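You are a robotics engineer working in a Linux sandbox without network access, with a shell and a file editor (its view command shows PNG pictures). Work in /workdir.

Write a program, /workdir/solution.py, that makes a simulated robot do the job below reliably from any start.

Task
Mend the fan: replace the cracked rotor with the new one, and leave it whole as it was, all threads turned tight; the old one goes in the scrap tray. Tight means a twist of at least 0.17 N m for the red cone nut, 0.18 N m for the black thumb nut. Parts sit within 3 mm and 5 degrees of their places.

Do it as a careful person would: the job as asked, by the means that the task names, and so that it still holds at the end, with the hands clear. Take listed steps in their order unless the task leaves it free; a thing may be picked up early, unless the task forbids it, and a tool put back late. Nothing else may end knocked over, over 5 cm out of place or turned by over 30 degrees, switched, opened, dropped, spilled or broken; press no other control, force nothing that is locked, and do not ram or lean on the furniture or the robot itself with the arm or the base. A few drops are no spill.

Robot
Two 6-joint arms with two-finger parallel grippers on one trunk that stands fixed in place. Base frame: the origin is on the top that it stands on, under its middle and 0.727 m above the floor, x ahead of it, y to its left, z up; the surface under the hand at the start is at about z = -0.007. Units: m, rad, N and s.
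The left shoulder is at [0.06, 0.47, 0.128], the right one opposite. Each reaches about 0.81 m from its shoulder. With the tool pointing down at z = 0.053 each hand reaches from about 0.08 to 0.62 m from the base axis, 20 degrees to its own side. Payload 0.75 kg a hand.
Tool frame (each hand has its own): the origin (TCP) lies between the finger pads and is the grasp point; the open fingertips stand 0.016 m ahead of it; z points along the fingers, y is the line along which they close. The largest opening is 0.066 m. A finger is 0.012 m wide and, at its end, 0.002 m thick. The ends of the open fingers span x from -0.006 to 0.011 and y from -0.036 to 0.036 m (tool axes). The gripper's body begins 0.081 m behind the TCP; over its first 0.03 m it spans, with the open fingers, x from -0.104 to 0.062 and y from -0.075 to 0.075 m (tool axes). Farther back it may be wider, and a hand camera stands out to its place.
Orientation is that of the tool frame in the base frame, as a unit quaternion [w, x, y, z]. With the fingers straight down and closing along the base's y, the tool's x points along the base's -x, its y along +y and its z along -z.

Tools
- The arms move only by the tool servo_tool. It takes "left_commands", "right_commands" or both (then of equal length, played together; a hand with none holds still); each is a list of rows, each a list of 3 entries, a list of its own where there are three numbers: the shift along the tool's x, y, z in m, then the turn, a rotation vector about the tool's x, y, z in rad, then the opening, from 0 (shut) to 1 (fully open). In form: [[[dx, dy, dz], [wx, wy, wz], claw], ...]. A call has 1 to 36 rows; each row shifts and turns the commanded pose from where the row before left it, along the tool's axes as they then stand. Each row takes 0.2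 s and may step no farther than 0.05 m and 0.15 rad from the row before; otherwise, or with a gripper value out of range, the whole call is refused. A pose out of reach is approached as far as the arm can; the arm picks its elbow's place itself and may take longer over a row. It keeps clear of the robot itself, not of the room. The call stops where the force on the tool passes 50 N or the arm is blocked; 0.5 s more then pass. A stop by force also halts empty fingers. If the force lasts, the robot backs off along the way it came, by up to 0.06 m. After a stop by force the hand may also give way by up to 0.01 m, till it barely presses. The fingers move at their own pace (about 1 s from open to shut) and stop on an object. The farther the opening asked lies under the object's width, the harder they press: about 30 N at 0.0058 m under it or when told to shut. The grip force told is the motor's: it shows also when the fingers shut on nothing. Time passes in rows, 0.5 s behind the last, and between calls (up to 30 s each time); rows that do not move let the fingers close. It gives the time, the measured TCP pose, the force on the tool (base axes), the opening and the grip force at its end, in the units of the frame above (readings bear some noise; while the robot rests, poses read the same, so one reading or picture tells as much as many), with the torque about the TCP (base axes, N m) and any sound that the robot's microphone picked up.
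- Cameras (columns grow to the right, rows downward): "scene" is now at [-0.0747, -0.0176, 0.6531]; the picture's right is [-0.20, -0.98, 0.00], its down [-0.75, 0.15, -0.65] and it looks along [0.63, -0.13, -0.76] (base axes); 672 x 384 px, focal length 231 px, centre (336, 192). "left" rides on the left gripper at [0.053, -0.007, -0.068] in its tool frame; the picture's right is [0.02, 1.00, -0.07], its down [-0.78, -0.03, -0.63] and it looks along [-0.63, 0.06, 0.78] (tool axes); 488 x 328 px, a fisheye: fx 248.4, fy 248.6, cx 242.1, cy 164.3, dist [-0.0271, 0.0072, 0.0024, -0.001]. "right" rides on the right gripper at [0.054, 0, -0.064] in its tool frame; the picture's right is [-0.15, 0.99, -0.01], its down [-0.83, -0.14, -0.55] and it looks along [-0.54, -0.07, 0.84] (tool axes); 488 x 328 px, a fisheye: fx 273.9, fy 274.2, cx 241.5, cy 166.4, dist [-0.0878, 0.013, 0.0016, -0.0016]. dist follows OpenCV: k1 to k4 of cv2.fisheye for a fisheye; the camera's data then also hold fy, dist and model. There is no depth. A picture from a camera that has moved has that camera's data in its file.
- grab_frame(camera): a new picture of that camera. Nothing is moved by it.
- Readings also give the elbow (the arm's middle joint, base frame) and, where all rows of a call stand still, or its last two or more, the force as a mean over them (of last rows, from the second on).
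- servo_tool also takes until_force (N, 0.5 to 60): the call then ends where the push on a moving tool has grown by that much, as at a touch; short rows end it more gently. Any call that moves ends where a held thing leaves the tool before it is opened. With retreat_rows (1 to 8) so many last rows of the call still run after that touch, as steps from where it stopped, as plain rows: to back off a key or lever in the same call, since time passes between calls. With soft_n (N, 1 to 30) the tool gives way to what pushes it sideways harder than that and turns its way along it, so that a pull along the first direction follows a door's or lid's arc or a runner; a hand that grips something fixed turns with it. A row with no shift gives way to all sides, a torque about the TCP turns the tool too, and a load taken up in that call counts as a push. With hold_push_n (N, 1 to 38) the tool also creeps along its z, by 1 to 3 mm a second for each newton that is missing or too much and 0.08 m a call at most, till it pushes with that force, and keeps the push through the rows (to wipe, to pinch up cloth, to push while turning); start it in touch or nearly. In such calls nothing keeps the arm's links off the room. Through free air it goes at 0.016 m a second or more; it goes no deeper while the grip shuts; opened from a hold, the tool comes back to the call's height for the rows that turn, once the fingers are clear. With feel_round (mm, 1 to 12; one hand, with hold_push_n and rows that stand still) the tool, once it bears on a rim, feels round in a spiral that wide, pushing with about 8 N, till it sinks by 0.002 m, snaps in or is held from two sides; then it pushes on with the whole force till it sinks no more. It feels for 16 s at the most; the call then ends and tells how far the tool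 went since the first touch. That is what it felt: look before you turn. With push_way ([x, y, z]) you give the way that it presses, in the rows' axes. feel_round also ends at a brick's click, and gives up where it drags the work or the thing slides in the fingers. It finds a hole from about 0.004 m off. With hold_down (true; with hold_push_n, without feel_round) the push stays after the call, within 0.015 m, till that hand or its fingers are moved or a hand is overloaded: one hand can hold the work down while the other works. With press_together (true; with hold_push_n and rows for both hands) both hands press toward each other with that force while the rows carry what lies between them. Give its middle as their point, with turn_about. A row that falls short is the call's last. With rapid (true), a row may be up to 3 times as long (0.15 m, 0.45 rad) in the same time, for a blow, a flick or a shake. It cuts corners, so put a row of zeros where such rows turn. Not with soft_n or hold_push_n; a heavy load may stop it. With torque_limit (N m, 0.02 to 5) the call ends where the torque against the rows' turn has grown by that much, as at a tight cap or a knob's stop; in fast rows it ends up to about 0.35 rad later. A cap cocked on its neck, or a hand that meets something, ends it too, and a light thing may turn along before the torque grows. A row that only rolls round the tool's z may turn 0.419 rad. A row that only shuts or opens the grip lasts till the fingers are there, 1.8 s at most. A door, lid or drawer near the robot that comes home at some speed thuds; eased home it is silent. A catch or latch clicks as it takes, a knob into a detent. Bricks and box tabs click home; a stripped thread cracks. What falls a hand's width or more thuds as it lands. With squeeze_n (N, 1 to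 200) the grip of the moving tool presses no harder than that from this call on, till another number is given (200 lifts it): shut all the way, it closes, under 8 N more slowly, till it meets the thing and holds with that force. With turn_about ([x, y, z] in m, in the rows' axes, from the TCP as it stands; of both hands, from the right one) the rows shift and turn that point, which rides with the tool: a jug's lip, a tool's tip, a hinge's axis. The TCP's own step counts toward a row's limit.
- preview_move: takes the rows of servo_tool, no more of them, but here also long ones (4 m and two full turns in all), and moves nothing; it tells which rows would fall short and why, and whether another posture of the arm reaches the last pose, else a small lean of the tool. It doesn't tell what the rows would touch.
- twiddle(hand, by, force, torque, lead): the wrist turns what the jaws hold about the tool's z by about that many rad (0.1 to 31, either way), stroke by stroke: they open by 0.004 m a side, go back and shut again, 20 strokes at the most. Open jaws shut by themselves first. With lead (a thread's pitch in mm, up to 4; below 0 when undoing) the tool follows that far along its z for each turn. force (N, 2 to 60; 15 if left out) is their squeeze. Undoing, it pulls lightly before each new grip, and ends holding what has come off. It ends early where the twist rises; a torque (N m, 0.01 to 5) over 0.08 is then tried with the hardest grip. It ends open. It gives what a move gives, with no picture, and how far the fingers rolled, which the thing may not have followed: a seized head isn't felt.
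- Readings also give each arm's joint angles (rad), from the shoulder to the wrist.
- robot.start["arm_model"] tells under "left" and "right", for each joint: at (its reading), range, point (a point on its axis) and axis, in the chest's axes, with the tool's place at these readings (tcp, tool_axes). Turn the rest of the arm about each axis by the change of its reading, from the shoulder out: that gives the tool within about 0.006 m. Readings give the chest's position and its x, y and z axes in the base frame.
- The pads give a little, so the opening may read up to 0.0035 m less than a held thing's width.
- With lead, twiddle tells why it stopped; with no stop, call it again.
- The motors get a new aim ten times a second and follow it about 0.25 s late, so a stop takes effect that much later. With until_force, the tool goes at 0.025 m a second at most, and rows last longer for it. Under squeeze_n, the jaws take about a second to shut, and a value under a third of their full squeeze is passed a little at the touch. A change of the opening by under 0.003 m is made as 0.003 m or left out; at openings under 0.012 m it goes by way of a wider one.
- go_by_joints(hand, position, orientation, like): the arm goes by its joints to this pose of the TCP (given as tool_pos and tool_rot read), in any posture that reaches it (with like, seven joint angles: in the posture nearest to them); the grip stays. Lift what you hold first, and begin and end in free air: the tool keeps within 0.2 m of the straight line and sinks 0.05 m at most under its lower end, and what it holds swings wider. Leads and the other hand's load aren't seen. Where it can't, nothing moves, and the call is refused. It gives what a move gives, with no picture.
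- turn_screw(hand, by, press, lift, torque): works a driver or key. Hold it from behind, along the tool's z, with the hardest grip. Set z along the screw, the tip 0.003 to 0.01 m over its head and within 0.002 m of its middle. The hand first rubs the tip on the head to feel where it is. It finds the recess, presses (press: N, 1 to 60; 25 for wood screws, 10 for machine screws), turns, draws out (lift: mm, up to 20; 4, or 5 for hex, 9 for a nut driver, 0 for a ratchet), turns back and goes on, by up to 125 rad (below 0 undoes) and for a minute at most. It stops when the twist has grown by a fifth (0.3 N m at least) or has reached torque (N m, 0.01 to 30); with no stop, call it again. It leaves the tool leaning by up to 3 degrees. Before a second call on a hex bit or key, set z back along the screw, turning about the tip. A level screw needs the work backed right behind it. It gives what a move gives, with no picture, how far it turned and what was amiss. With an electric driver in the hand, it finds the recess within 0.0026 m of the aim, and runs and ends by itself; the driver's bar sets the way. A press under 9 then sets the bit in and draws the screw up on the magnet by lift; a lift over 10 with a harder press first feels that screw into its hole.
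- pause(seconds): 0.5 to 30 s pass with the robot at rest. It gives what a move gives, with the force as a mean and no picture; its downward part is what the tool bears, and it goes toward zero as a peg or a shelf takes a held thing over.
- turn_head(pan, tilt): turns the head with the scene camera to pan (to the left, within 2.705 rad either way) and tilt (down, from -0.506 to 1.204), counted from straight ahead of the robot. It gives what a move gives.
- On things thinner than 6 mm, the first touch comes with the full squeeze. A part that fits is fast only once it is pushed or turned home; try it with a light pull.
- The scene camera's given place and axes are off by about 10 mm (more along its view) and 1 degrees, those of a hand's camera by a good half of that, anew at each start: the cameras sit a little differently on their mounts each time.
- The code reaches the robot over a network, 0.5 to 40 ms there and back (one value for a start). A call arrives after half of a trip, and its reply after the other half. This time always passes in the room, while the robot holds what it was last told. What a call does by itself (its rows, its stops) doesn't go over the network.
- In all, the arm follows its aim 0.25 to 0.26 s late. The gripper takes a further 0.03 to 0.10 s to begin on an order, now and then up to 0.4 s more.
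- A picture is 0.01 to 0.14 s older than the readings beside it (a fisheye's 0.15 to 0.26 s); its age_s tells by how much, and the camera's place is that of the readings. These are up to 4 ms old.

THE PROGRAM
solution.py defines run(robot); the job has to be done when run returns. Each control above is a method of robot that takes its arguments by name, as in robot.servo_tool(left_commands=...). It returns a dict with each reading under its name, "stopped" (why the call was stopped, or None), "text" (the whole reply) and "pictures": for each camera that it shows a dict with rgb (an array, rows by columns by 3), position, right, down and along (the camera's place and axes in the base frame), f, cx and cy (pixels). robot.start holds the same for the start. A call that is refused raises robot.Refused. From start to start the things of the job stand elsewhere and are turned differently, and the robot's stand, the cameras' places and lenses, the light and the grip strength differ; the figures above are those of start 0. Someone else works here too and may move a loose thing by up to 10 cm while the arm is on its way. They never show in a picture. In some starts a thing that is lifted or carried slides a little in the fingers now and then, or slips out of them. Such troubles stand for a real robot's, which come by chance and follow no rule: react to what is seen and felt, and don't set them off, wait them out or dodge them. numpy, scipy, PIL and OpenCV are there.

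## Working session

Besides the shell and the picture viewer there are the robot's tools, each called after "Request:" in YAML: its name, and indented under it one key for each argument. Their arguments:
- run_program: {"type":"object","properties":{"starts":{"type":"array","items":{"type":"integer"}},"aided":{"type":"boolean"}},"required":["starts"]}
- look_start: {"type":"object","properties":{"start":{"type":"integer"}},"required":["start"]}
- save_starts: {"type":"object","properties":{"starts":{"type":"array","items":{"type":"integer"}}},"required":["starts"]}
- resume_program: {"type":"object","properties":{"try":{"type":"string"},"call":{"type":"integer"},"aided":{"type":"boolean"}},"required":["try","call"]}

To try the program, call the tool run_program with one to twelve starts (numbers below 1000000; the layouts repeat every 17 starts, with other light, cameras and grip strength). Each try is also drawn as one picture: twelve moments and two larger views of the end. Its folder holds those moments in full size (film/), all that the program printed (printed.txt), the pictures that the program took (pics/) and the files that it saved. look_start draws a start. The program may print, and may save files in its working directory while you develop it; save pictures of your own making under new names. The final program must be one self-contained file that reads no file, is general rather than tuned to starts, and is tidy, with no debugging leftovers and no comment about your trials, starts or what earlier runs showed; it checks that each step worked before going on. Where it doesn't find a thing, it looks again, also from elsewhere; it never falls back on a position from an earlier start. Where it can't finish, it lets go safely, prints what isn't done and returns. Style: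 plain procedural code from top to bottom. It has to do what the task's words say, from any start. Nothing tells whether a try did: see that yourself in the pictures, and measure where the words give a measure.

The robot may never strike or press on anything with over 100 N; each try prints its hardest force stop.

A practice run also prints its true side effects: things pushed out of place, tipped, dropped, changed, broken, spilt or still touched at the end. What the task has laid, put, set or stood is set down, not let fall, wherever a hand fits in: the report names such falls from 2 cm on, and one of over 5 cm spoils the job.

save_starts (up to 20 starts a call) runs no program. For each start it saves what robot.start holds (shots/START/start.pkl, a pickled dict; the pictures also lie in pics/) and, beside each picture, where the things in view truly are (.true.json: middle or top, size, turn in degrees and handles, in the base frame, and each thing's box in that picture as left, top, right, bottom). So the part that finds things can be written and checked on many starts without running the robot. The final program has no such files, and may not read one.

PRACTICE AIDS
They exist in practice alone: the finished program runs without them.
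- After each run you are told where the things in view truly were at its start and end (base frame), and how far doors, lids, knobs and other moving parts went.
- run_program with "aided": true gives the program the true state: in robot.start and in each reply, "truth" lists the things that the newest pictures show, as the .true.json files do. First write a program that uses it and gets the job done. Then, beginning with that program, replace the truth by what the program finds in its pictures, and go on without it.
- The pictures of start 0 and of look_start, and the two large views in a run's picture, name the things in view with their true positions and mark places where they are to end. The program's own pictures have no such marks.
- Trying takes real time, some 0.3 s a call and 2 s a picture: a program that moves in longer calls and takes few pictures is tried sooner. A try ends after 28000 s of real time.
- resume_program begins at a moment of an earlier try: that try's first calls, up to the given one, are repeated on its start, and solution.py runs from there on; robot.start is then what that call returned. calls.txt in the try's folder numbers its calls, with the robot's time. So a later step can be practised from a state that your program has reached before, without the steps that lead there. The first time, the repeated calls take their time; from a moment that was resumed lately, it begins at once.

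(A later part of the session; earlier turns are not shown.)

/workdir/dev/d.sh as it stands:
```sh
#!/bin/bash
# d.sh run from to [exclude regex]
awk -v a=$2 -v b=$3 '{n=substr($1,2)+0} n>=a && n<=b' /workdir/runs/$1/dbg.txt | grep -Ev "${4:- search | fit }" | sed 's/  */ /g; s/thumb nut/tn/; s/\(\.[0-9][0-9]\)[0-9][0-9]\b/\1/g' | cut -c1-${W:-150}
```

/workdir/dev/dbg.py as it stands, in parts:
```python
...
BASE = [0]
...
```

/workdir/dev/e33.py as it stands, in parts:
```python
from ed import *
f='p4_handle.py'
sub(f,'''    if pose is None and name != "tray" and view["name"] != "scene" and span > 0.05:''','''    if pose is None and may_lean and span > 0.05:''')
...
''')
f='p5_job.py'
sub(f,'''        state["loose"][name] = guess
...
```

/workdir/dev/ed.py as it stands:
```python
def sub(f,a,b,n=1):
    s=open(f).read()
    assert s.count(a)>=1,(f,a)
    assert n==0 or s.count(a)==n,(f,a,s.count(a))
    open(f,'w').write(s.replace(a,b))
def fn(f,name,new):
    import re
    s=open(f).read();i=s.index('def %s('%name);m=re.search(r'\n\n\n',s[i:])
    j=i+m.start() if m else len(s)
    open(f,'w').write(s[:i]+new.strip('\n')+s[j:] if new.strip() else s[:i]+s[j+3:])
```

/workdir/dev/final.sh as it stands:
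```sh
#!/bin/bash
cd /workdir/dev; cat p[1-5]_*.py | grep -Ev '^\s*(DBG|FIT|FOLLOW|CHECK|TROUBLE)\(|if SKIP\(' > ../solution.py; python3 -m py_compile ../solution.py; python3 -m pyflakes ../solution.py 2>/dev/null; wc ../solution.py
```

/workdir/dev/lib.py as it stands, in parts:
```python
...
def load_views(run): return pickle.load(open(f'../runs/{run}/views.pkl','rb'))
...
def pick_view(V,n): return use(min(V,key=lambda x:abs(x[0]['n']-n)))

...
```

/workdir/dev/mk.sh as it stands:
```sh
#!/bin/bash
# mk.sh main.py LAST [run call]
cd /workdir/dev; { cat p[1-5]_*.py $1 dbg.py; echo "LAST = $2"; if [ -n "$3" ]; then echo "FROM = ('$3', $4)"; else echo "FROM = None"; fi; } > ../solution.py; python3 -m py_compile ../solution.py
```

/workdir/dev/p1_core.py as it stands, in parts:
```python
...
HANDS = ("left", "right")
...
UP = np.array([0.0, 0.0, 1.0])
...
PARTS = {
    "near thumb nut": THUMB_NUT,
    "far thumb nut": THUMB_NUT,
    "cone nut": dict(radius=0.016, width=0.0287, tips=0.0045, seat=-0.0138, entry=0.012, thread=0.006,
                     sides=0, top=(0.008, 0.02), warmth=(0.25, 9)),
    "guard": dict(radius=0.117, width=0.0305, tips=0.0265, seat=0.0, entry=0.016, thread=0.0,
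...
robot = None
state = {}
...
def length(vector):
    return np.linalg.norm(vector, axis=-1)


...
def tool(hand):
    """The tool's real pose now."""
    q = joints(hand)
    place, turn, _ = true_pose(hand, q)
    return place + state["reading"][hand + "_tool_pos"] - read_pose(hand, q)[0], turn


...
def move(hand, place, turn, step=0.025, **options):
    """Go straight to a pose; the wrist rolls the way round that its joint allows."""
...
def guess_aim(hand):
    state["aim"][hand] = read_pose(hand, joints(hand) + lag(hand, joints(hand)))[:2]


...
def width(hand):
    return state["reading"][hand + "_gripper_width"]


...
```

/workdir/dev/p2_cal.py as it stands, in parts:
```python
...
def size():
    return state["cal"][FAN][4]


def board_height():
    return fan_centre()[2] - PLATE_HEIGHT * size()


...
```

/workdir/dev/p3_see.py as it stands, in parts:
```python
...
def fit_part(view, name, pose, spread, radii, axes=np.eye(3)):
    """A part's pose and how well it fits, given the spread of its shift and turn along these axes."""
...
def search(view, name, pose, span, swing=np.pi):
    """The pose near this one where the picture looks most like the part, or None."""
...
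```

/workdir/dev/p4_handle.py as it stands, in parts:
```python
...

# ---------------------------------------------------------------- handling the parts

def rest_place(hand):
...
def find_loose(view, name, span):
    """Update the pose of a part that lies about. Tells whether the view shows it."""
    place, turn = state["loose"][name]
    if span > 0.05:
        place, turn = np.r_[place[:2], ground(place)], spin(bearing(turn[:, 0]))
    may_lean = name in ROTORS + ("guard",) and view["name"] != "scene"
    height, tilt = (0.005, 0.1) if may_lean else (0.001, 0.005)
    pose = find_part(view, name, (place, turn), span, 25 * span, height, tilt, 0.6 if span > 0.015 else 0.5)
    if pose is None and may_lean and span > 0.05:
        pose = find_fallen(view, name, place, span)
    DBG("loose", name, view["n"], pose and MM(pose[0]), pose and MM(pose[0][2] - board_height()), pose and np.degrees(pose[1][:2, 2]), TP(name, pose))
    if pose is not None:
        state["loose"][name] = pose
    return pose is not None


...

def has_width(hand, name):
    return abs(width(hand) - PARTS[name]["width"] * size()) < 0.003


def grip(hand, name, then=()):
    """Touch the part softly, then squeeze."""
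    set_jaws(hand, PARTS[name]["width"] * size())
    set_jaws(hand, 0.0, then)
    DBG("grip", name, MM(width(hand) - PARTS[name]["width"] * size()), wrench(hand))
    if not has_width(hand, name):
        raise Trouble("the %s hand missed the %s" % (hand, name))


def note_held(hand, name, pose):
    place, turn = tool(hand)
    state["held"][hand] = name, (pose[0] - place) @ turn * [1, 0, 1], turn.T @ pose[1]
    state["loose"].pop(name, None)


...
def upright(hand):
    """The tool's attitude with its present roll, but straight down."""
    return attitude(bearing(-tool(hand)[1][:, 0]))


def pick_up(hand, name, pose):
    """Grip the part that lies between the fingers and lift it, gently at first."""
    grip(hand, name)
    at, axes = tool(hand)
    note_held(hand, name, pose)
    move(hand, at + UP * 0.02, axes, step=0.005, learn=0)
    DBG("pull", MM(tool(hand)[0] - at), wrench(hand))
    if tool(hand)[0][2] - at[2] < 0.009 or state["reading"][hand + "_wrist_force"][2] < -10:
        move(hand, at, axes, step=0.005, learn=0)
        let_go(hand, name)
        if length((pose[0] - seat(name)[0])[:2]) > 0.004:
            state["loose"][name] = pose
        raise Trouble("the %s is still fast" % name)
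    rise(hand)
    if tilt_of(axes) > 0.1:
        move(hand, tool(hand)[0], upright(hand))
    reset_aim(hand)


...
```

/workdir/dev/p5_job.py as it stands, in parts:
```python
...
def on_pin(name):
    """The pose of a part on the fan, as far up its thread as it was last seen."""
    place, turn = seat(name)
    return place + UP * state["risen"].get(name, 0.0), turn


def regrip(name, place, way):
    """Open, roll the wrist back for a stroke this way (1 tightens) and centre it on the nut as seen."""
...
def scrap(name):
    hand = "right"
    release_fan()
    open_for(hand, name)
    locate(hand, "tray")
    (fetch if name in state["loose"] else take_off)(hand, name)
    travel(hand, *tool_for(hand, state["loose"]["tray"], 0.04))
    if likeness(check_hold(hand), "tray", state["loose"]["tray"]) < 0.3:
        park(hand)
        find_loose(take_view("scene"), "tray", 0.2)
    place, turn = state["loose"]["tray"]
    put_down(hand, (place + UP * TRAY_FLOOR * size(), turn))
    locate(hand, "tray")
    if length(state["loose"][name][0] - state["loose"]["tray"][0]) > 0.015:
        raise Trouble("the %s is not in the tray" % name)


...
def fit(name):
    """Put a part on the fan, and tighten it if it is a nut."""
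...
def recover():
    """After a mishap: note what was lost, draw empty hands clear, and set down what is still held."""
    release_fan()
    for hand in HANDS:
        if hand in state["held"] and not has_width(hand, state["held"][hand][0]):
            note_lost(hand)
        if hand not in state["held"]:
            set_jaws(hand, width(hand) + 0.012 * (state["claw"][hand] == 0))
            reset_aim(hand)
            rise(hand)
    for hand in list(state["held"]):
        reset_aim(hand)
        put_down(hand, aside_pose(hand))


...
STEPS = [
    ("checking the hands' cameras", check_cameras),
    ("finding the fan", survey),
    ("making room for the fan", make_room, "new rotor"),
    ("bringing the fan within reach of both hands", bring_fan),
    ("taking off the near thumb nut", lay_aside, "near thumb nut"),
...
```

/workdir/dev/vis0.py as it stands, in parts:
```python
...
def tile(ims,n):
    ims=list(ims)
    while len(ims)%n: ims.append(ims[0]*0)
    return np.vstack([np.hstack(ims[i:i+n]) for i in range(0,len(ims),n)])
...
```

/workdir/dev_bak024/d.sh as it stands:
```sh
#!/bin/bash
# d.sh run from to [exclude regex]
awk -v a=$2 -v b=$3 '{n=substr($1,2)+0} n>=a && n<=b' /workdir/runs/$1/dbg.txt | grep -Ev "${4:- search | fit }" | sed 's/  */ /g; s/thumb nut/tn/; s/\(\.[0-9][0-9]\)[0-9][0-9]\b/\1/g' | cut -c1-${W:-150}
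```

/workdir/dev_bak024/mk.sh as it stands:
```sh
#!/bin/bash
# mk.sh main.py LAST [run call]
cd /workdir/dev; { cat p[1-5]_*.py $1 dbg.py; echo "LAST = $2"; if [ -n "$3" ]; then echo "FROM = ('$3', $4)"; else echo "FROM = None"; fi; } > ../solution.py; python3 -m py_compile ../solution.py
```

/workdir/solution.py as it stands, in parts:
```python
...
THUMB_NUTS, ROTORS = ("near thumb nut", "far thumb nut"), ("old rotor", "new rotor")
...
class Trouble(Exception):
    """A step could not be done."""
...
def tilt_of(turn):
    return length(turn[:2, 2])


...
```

View /workdir/pics/a.png

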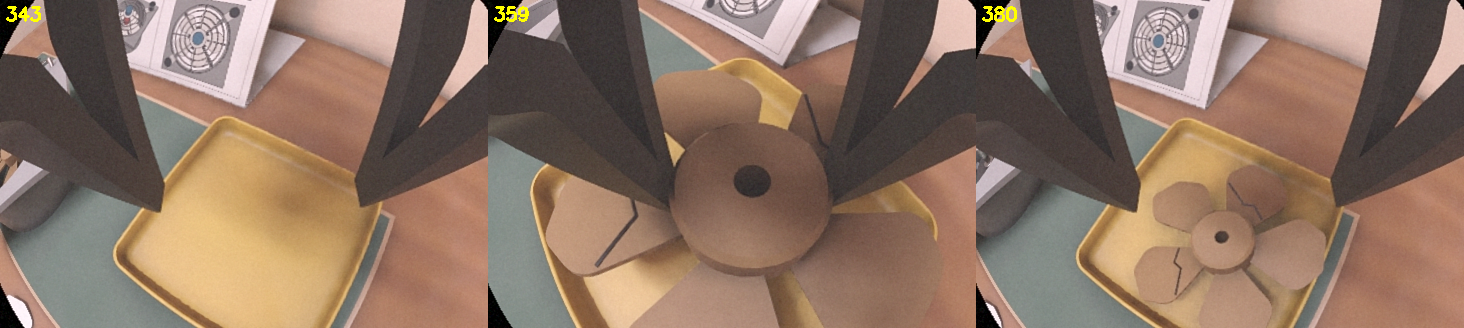

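```bash
cd /workdir/dev; cat lib.py | head -40; cat t_t.py | head -30
```

```text
import pickle,sys,os,glob
src=''.join(open(f).read() for f in os.environ.get('PARTS',' '.join(sorted(glob.glob('p[0-9]_*.py')))).split())
exec(src)
from vis0 import dots,tile
np.set_printoptions(precision=1,suppress=True,linewidth=200,legacy='1.25')
def DBG(*a): print(*a)
def MM(v): return np.round(np.array(v)*1e3,1)
def load_views(run): return pickle.load(open(f'../runs/{run}/views.pkl','rb'))
def use(entry):
    v,st,rd=entry;state.update(pickle.loads(st));state['reading']=rd
    return dict(v,image=v['rgb'].astype(np.float32),clear=v['clear'].astype(np.float32))
def pick_view(V,n): return use(min(V,key=lambda x:abs(x[0]['n']-n)))

def FIT(views,kind,outline_of,change,marks): state['lastfit']=(trace(views[-1],outline_of(views[-1],change))[0],marks[-1]);DBG('fit',kind,MM(change),round(share(np.hstack(marks),24),2))
def FOLLOW(*a): pass
def CHECK(*a): pass
import json
def shot(s):
    class Rb:
        start=pickle.load(open(f'../shots/{s}/start.pkl','rb'))
        def grab_frame(camera): return Rb.start
    begin(Rb);T=sum([json.load(open(f))['things'] for n in (s,s%17,s%17+17) for f in glob.glob(f'../shots/{n}/pics/*.true.json')],[])
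    return lambda n:[t for t in T if t['name']==n and 'centre' in t][0] if any(t['name']==n and 'centre' in t for t in T) else dict(centre=[0,0,0],yaw=0,size=[0],foot_top_z=[0])
def TT(*a): return ''
def TP(*a): return ''
def TROUBLE(*a): pass
from lib import *
import re,lib
lib.DBG=lambda *a:0
for d in sorted(glob.glob('../runs/020*')):
    V=None
    txt=open(d+'/dbg.txt').read()
    m=re.search(r'\[(\d+) \d+s\] hold old rotor',txt)
    if not m: continue
    V=load_views(d[8:]);v=pick_view(V,int(m[1]));lib.take_view=lambda *a:v
    w=check_hold('right');g=edge_grain(w,1.5);o=part_outline(w,'tray',state['loose']['tray']);S=grid(0.1,0.004)
    s=edge_support(w,g,o,S);far=length(S)>0.015
    print(d[8:],'true %.2f  far max %.2f  p99 %.2f p90 %.2f'%(s[length(S).argmin()],s[far].max(),np.percentile(s[far],99),np.percentile(s[far],90)),MM(S[far][s[far].argmax()]))
```

```bash
cd /workdir/dev; cat > t_y.py <<'E'
from lib import *
import re,lib
lib.DBG=lambda *a:0
rng=np.random.default_rng(0)
def flat(v): return dict(v,image=130*v['image']/(v['image'].mean(2,keepdims=True)+10))
R={0:[],1:[]};ims=[]
for d in sorted(glob.glob('../runs/025_*')+glob.glob('../runs/032_*')+glob.glob('../runs/044_*')):
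    M=re.findall(r'\] loose tray (\d+) \[(.*?)\]',open(d+'/dbg.txt').read())
    V=load_views(d[8:]);ref=np.array([float(x) for x in M[-1][1].split()])
    for n,_ in M:
        v=pick_view(V,int(n))
        if v['name']=='scene': continue
        p0=state['loose']['tray'];out=[]
        for k,w in enumerate((v,flat(v))):
            for j in range(3):
                pose=(p0[0]+(j>0)*np.r_[rng.uniform(-.004,.004,2),0],p0[1])
                p=search(w,'tray',pose,0.02,0.5)
                if p is None: R[k].append([99,99,99,0]);continue
                p,q=fit_part(w,'tray',p,(0.003,0.003,0.001,0.005,0.005,0.04),(5,3,2))
                R[k].append([*(p[0]*1e3-ref),q])
            a=np.array(R[k][-3:]);out.append((np.abs(a[:,:2]).max().round(1),a[:,3].min().round(2)))
        if max(o[0] for o in out)>3 or min(o[1] for o in out)<0.65: print(d[8:],n,out);ims.append(np.clip(flat(v)['image'],0,255).astype(np.uint8)[::-1,::-1,::-1].copy())
for k in R:
    a=np.array(R[k]);print(k,len(a),np.percentile(length(a[:,:2]),[50,90,99]),np.percentile(a[:,3],[0,5,50])*100)
cv2.imwrite('../pics/a.png',tile(ims[:3],3))
E
python3 t_y.py; grep "loose old rotor" ../runs/032_start49/dbg.txt
```

```text
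025_start38 336 [(0.1, 0.92), (4.0, 0.9)]
032_start39 300 [(5.3, 0.71), (3.5, 0.83)]
032_start39 329 [(0.0, 0.95), (3.4, 0.87)]
032_start41 291 [(0.2, 0.95), (1.7, 0.58)]
032_start42 328 [(3.0, 0.85), (3.5, 0.98)]
032_start42 357 [(3.1, 0.89), (3.0, 0.76)]
032_start46 357 [(0.1, 0.96), (3.8, 0.65)]
032_start48 350 [(1.8, 0.54), (0.7, 0.78)]
032_start49 338 [(13.4, 0.87), (0.7, 0.98)]
032_start50 321 [(99, 0), (99, 0)]
044_start19 322 [(99, 0), (99, 0)]
044_start2 304 [(1.2, 0.95), (18.2, 0.65)]
044_start49 343 [(14.1, 0.83), (0.6, 0.95)]
044_start63 346 [(0.1, 0.98), (4.0, 0.9)]
0 201 [  0.2   3.  140. ] [ 0.  74.1 95.3]
1 201 [  1.1   3.7 140. ] [ 0.  66.7 89.3]
[367 588s] loose old rotor 367 [ 386.1 -262.4    7.9] 3.4 [-0.2162  0.1606] ([0.377, -0.267, 0.022], 142.0, 0)
```

```bash
cd /workdir/dev; for f in "60*v['image']/(v['image'].mean(2,keepdims=True)+10)" "60*v['image']/(v['image'].mean(2,keepdims=True)+10)+0.12*v['image']" "0.35*v['image']"; do echo "$f"; python3 - "$f" <<'E' &
import sys,re
s=open('t_y.py').read()
s=re.sub(r"def flat\(v\).*","def flat(v): return dict(v,image=%s)"%sys.argv[1],s).replace("max(o[0] for o in out)>3 or min(o[1] for o in out)<0.65","out[1][0]>4.5 or out[1][1]<0.65").replace("print(","print(sys.argv[1][-16:],").replace("cv2.imwrite","#")
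exec(s)
E
done; wait
```

```text
60*v['image']/(v['image'].mean(2,keepdims=True)+10)
60*v['image']/(v['image'].mean(2,keepdims=True)+10)+0.12*v['image']
0.35*v['image']
+0.12*v['image'] 032_start50 321 [(99, 0), (99, 0)]
+0.12*v['image'] 044_start19 322 [(99, 0), (99, 0)]
+0.12*v['image'] 0 201 [  0.2   3.  140. ] [ 0.  74.1 95.3]
+0.12*v['image'] 1 201 [  0.5   2.7 140. ] [ 0.  74.5 96.4]
epdims=True)+10) 032_start41 291 [(0.2, 0.95), (1.7, 0.58)]
epdims=True)+10) 032_start50 321 [(99, 0), (99, 0)]
epdims=True)+10) 044_start19 322 [(99, 0), (99, 0)]
epdims=True)+10) 044_start2 304 [(1.2, 0.95), (2.1, 0.49)]
epdims=True)+10) 044_start2 324 [(1.6, 0.94), (2.7, 0.59)]
epdims=True)+10) 044_start2 352 [(0.9, 0.72), (2.2, 0.63)]
epdims=True)+10) 0 201 [  0.2   3.  140. ] [ 0.  74.1 95.3]
epdims=True)+10) 1 201 [  1.    3.5 140. ] [ 0.  59.3 89.1]
0.35*v['image'] 032_start39 300 [(5.3, 0.71), (5.1, 0.8)]
0.35*v['image'] 032_start39 329 [(0.0, 0.95), (4.8, 0.75)]
0.35*v['image'] 032_start50 321 [(99, 0), (99, 0)]
0.35*v['image'] 044_start19 322 [(99, 0), (99, 0)]
0.35*v['image'] 0 201 [  0.2   3.  140. ] [ 0.  74.1 95.3]
0.35*v['image'] 1 201 [  0.2   2.1 140. ] [ 0.  77.9 94.9]
```

```bash
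cd /workdir/dev; python3 - <<'E'
from ed import sub
sub('p4_handle.py','''    may_lean = name in ROTORS''','''    if name == "tray" and view["name"] != "scene":
        view = unshaded(view)
    may_lean = name in ROTORS''')
sub('p4_handle.py','''# ---------------------------------------------------------------- handling the parts
''','''def unshaded(view):
    """The view with edges of colour kept and edges of shade weakened."""
    return dict(view, image=view["image"] * (0.12 + 60 / (view["image"].mean(2, keepdims=True) + 10)))


# ---------------------------------------------------------------- handling the parts
''')
sub('p5_job.py','''    if length(state["loose"][name][0] - state["loose"]["tray"][0]) > 0.015:
        raise Trouble("the %s is not in the tray" % name)''','''    place, turn = state["loose"][name]
    if length(place - state["loose"]["tray"][0]) > 0.02 or tilt_of(turn) > 0.08:
        raise Trouble("the %s doesn't lie in the tray" % name)''')
E
cat > t_y2.py <<'E'
from lib import *
import re,lib
lib.DBG=lambda *a:0
E=[];T=[]
for d in sorted(glob.glob('../runs/024_*')+glob.glob('../runs/025_*')+glob.glob('../runs/032_*')+glob.glob('../runs/044_*')):
    txt=open(d+'/dbg.txt').read()
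    M=re.findall(r'\] loose tray (\d+) (\[.*?\]|None)',txt)
    T+=[length([float(x) for x in m.split()]) for m in re.findall(r'loose old rotor \d+ \[.*?\] \S+ \[(.*?)\]',txt)[-1:]]
    if not M or M[-1][1]=='None': continue
    V=load_views(d[8:]);ref=np.array([float(x) for x in M[-1][1][1:-1].split()])
    for n in sorted({int(n) for n,_ in M}):
        v=pick_view(V,n)
        if v['name']=='scene': continue
        ok=find_loose(v,'tray',0.02) or find_loose(v,'tray',0.13)
        e=length((state['loose']['tray'][0]*1e3-ref)[:2]);E.append(e)
        if not ok or e>4: print(d,n,ok,e)
print(len(E),max(E),'rotor tilts',np.sort(T)[-5:])
E
python3 t_y2.py; ./final.sh; grep -n "DBG\|SKIP\|TROUBLE\|CHECK\|truth" ../solution.py; awk 'length>120' ../solution.py; grep -n "^def put_down" -A24 ../solution.py; grep -n "^def regrip" -A20 ../solution.py
```

```text
../runs/024_start27 292 True 6.966747753822413
../runs/024_start27 321 True 7.345494252272391
92 7.345494252272391 rotor tilts [0.4 0.4 0.4 0.5 0.6]
 1613  8779 69405 ../solution.py
1117:def put_down(hand, pose):
1118-    """Set the held part down and see that it lies there."""
1119-    travel(hand, *tool_for(hand, pose, 0.03))
1120-    check_hold(hand)
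1121-    lower(hand, *tool_for(hand, pose, 0.003), within=0.002)
1122-    move(hand, *tool_for(hand, pose, -0.003), step=0.004, learn=0)
1123-    name, (at, axes) = state["held"][hand][0], tool(hand)
1124-    state["loose"][name] = held_pose(hand)
1125-    let_go(hand, name)
1126-    if find_loose(take_view(hand), name, 0.02):
1127-        return
1128-    set_jaws(hand, 0.0)
1129-    if has_width(hand, name):  # It clings to a finger: strip it off against the ground.
1130-        lower(hand, at, axes, within=0.002)
1131-        open_for(hand, name)
1132-        move(hand, at - UP * 0.005, axes, step=0.003, learn=0)
1133-        set_jaws(hand, width(hand) + 0.01)
1134-        rise(hand)
1135-    open_for(hand, name)
1136-    locate(hand, name)
1137-
1138-
1139-def room_at(name, points):
1140-    """By how much a part at these points would be clear of the fan and the other parts."""
1141-    needed = max(PARTS[name]["radius"] * size(), 0.035)
1262:def regrip(name, place, way):
1263-    """Open, roll the wrist back for a stroke this way (1 tightens) and centre it on the nut as seen."""
1264-    hand, guess = "left", (place, np.eye(3))
1265-    open_for(hand, name, roll(joints(hand)[5] - way * STROKE / 2) + still(1))
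1266-    view = take_view(hand)
1267-    threaded = place[2] - seat(name)[0][2] < PARTS[name]["thread"] - 0.0015
1268-    for span, least in ((0.004, 0.68), (0.012 if threaded else 0.005, 0.68), (0.004, 0.35)):
1269-        pose = find_part(view, name, guess, span, height=0.0005, tilt=0.002, least=least)
1270-        if pose is not None:
1271-            state["risen"][name] = pose[0][2] - seat(name)[0][2]
1272-            settle(hand, grip_point(name, pose, 0.001), upright(hand), within=0.0015, height=0.002)
1273-            return pose[0]
1274-    if not threaded:  # A free nut may have gone along with a finger.
1275-        note_held(hand, name, guess)
1276-        move(hand, tool(hand)[0] + UP * 0.024, upright(hand), step=0.005, learn=0)
1277-        grip(hand, name)
1278-    raise Trouble("the %s is not in its place between the fingers" % name)
1279-
1280-
1281-def unscrew(name):
1282-    """Turn a nut past the end of its thread, seeing that it rises as it should. Returns its pose."""
```

```bash
cd /workdir/dev; cp ../solution.py old/solution_clean_046.py; cat > ../solution.py <<'E'
def show(r, tag):
    print(tag, r["left_tool_pos"], r["left_wrist_force"], r["left_gripper_width"], r["left_grip_force"],
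          [(t["centre"], t["tilt"]) for t in r["truth"] if "centre" in t and "thumb" in t["name"] and t["centre"][0] > 0.3])
def run(robot):
    z = [0, 0, 0]
    show(robot.servo_tool(left_commands=[[[0, 0, -0.0056], z, 0.637]] * 5 + [[z, z, 0.637]] * 2), "up")
    show(robot.servo_tool(left_commands=[[z, z, 0.0241 / 0.066]]), "touch")
    show(robot.servo_tool(left_commands=[[z, z, 0]]), "shut")
E
```

```text
(no output)
```

Request:
resume_program:
  try: "033_start58"
  call: 518
  aided: true

```text
start 58: the program ran to its end; ended at 843 s after 3 calls; force stops 0; side effects: vent frame is still touched; picture: runs/045_start58/film.png
truly, at the start (base frame, m): exhaust fan frame middle [0.318, 0.085, 0.05], turned -93.0 degrees; new rotor middle [0.174, -0.156, 0.018], turned 12.0 degrees; wire guard middle [0.318, 0.085, 0.098], turned -93.0 degrees; red cone nut middle [0.318, 0.085, 0.076], turned -93.0 degrees; black thumb nut middle [0.246, 0.165, 0.089], turned -93.0 degrees; black thumb nut middle [0.39, 0.005, 0.089], turned -93.0 degrees; cracked rotor middle [0.318, 0.083, 0.052], turned -93.0 degrees; scrap tray top [0.369, -0.26, 0.011], turned 10.0 degrees; fan repair board middle [0.33, 0.05, 0.003], turned -91.0 degrees; scrap tray middle [0.369, -0.26, 0.018], turned -170.0 degrees; exhaust fan leaflet middle [0.6, 0.06, 0.131], turned -91.0 degrees
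truly, at the end (base frame, m): exhaust fan frame middle [0.303, 0.025, 0.05], turned -24.0 degrees; new rotor middle [0.306, 0.026, 0.052], turned 21.0 degrees; wire guard middle [0.303, 0.024, 0.098], turned -24.0 degrees; red cone nut middle [0.303, 0.025, 0.076], turned -134.0 degrees; black thumb nut middle [0.218, 0.211, 0.015], turned 34.0 degrees; black thumb nut middle [0.403, 0.058, 0.097], turned 26.0 degrees; cracked rotor middle [0.372, -0.26, 0.023], turned -62.0 degrees; fan repair board middle [0.33, 0.051, 0.003], turned -91.0 degrees; scrap tray middle [0.37, -0.258, 0.018], turned -170.0 degrees; exhaust fan leaflet middle [0.6, 0.06, 0.131], turned -91.0 degrees
up [0.4015, 0.063, 0.1333] [-4.2, 4.7, -2.6] 0.042 0.1 [([0.403, 0.058, 0.097], 42)]
touch [0.4026, 0.0617, 0.1335] [2.2, -1.7, 0.2] 0.024 0.0 [([0.403, 0.058, 0.097], 43)]
shut [0.4028, 0.062, 0.1335] [0.7, -0.8, -1.1] 0.0 25.2 [([0.403, 0.058, 0.097], 42)]
```

```bash
cd /workdir/dev; ./final.sh; cmp ../solution.py old/solution_clean_046.py
```

```text
 1613  8779 69405 ../solution.py
```

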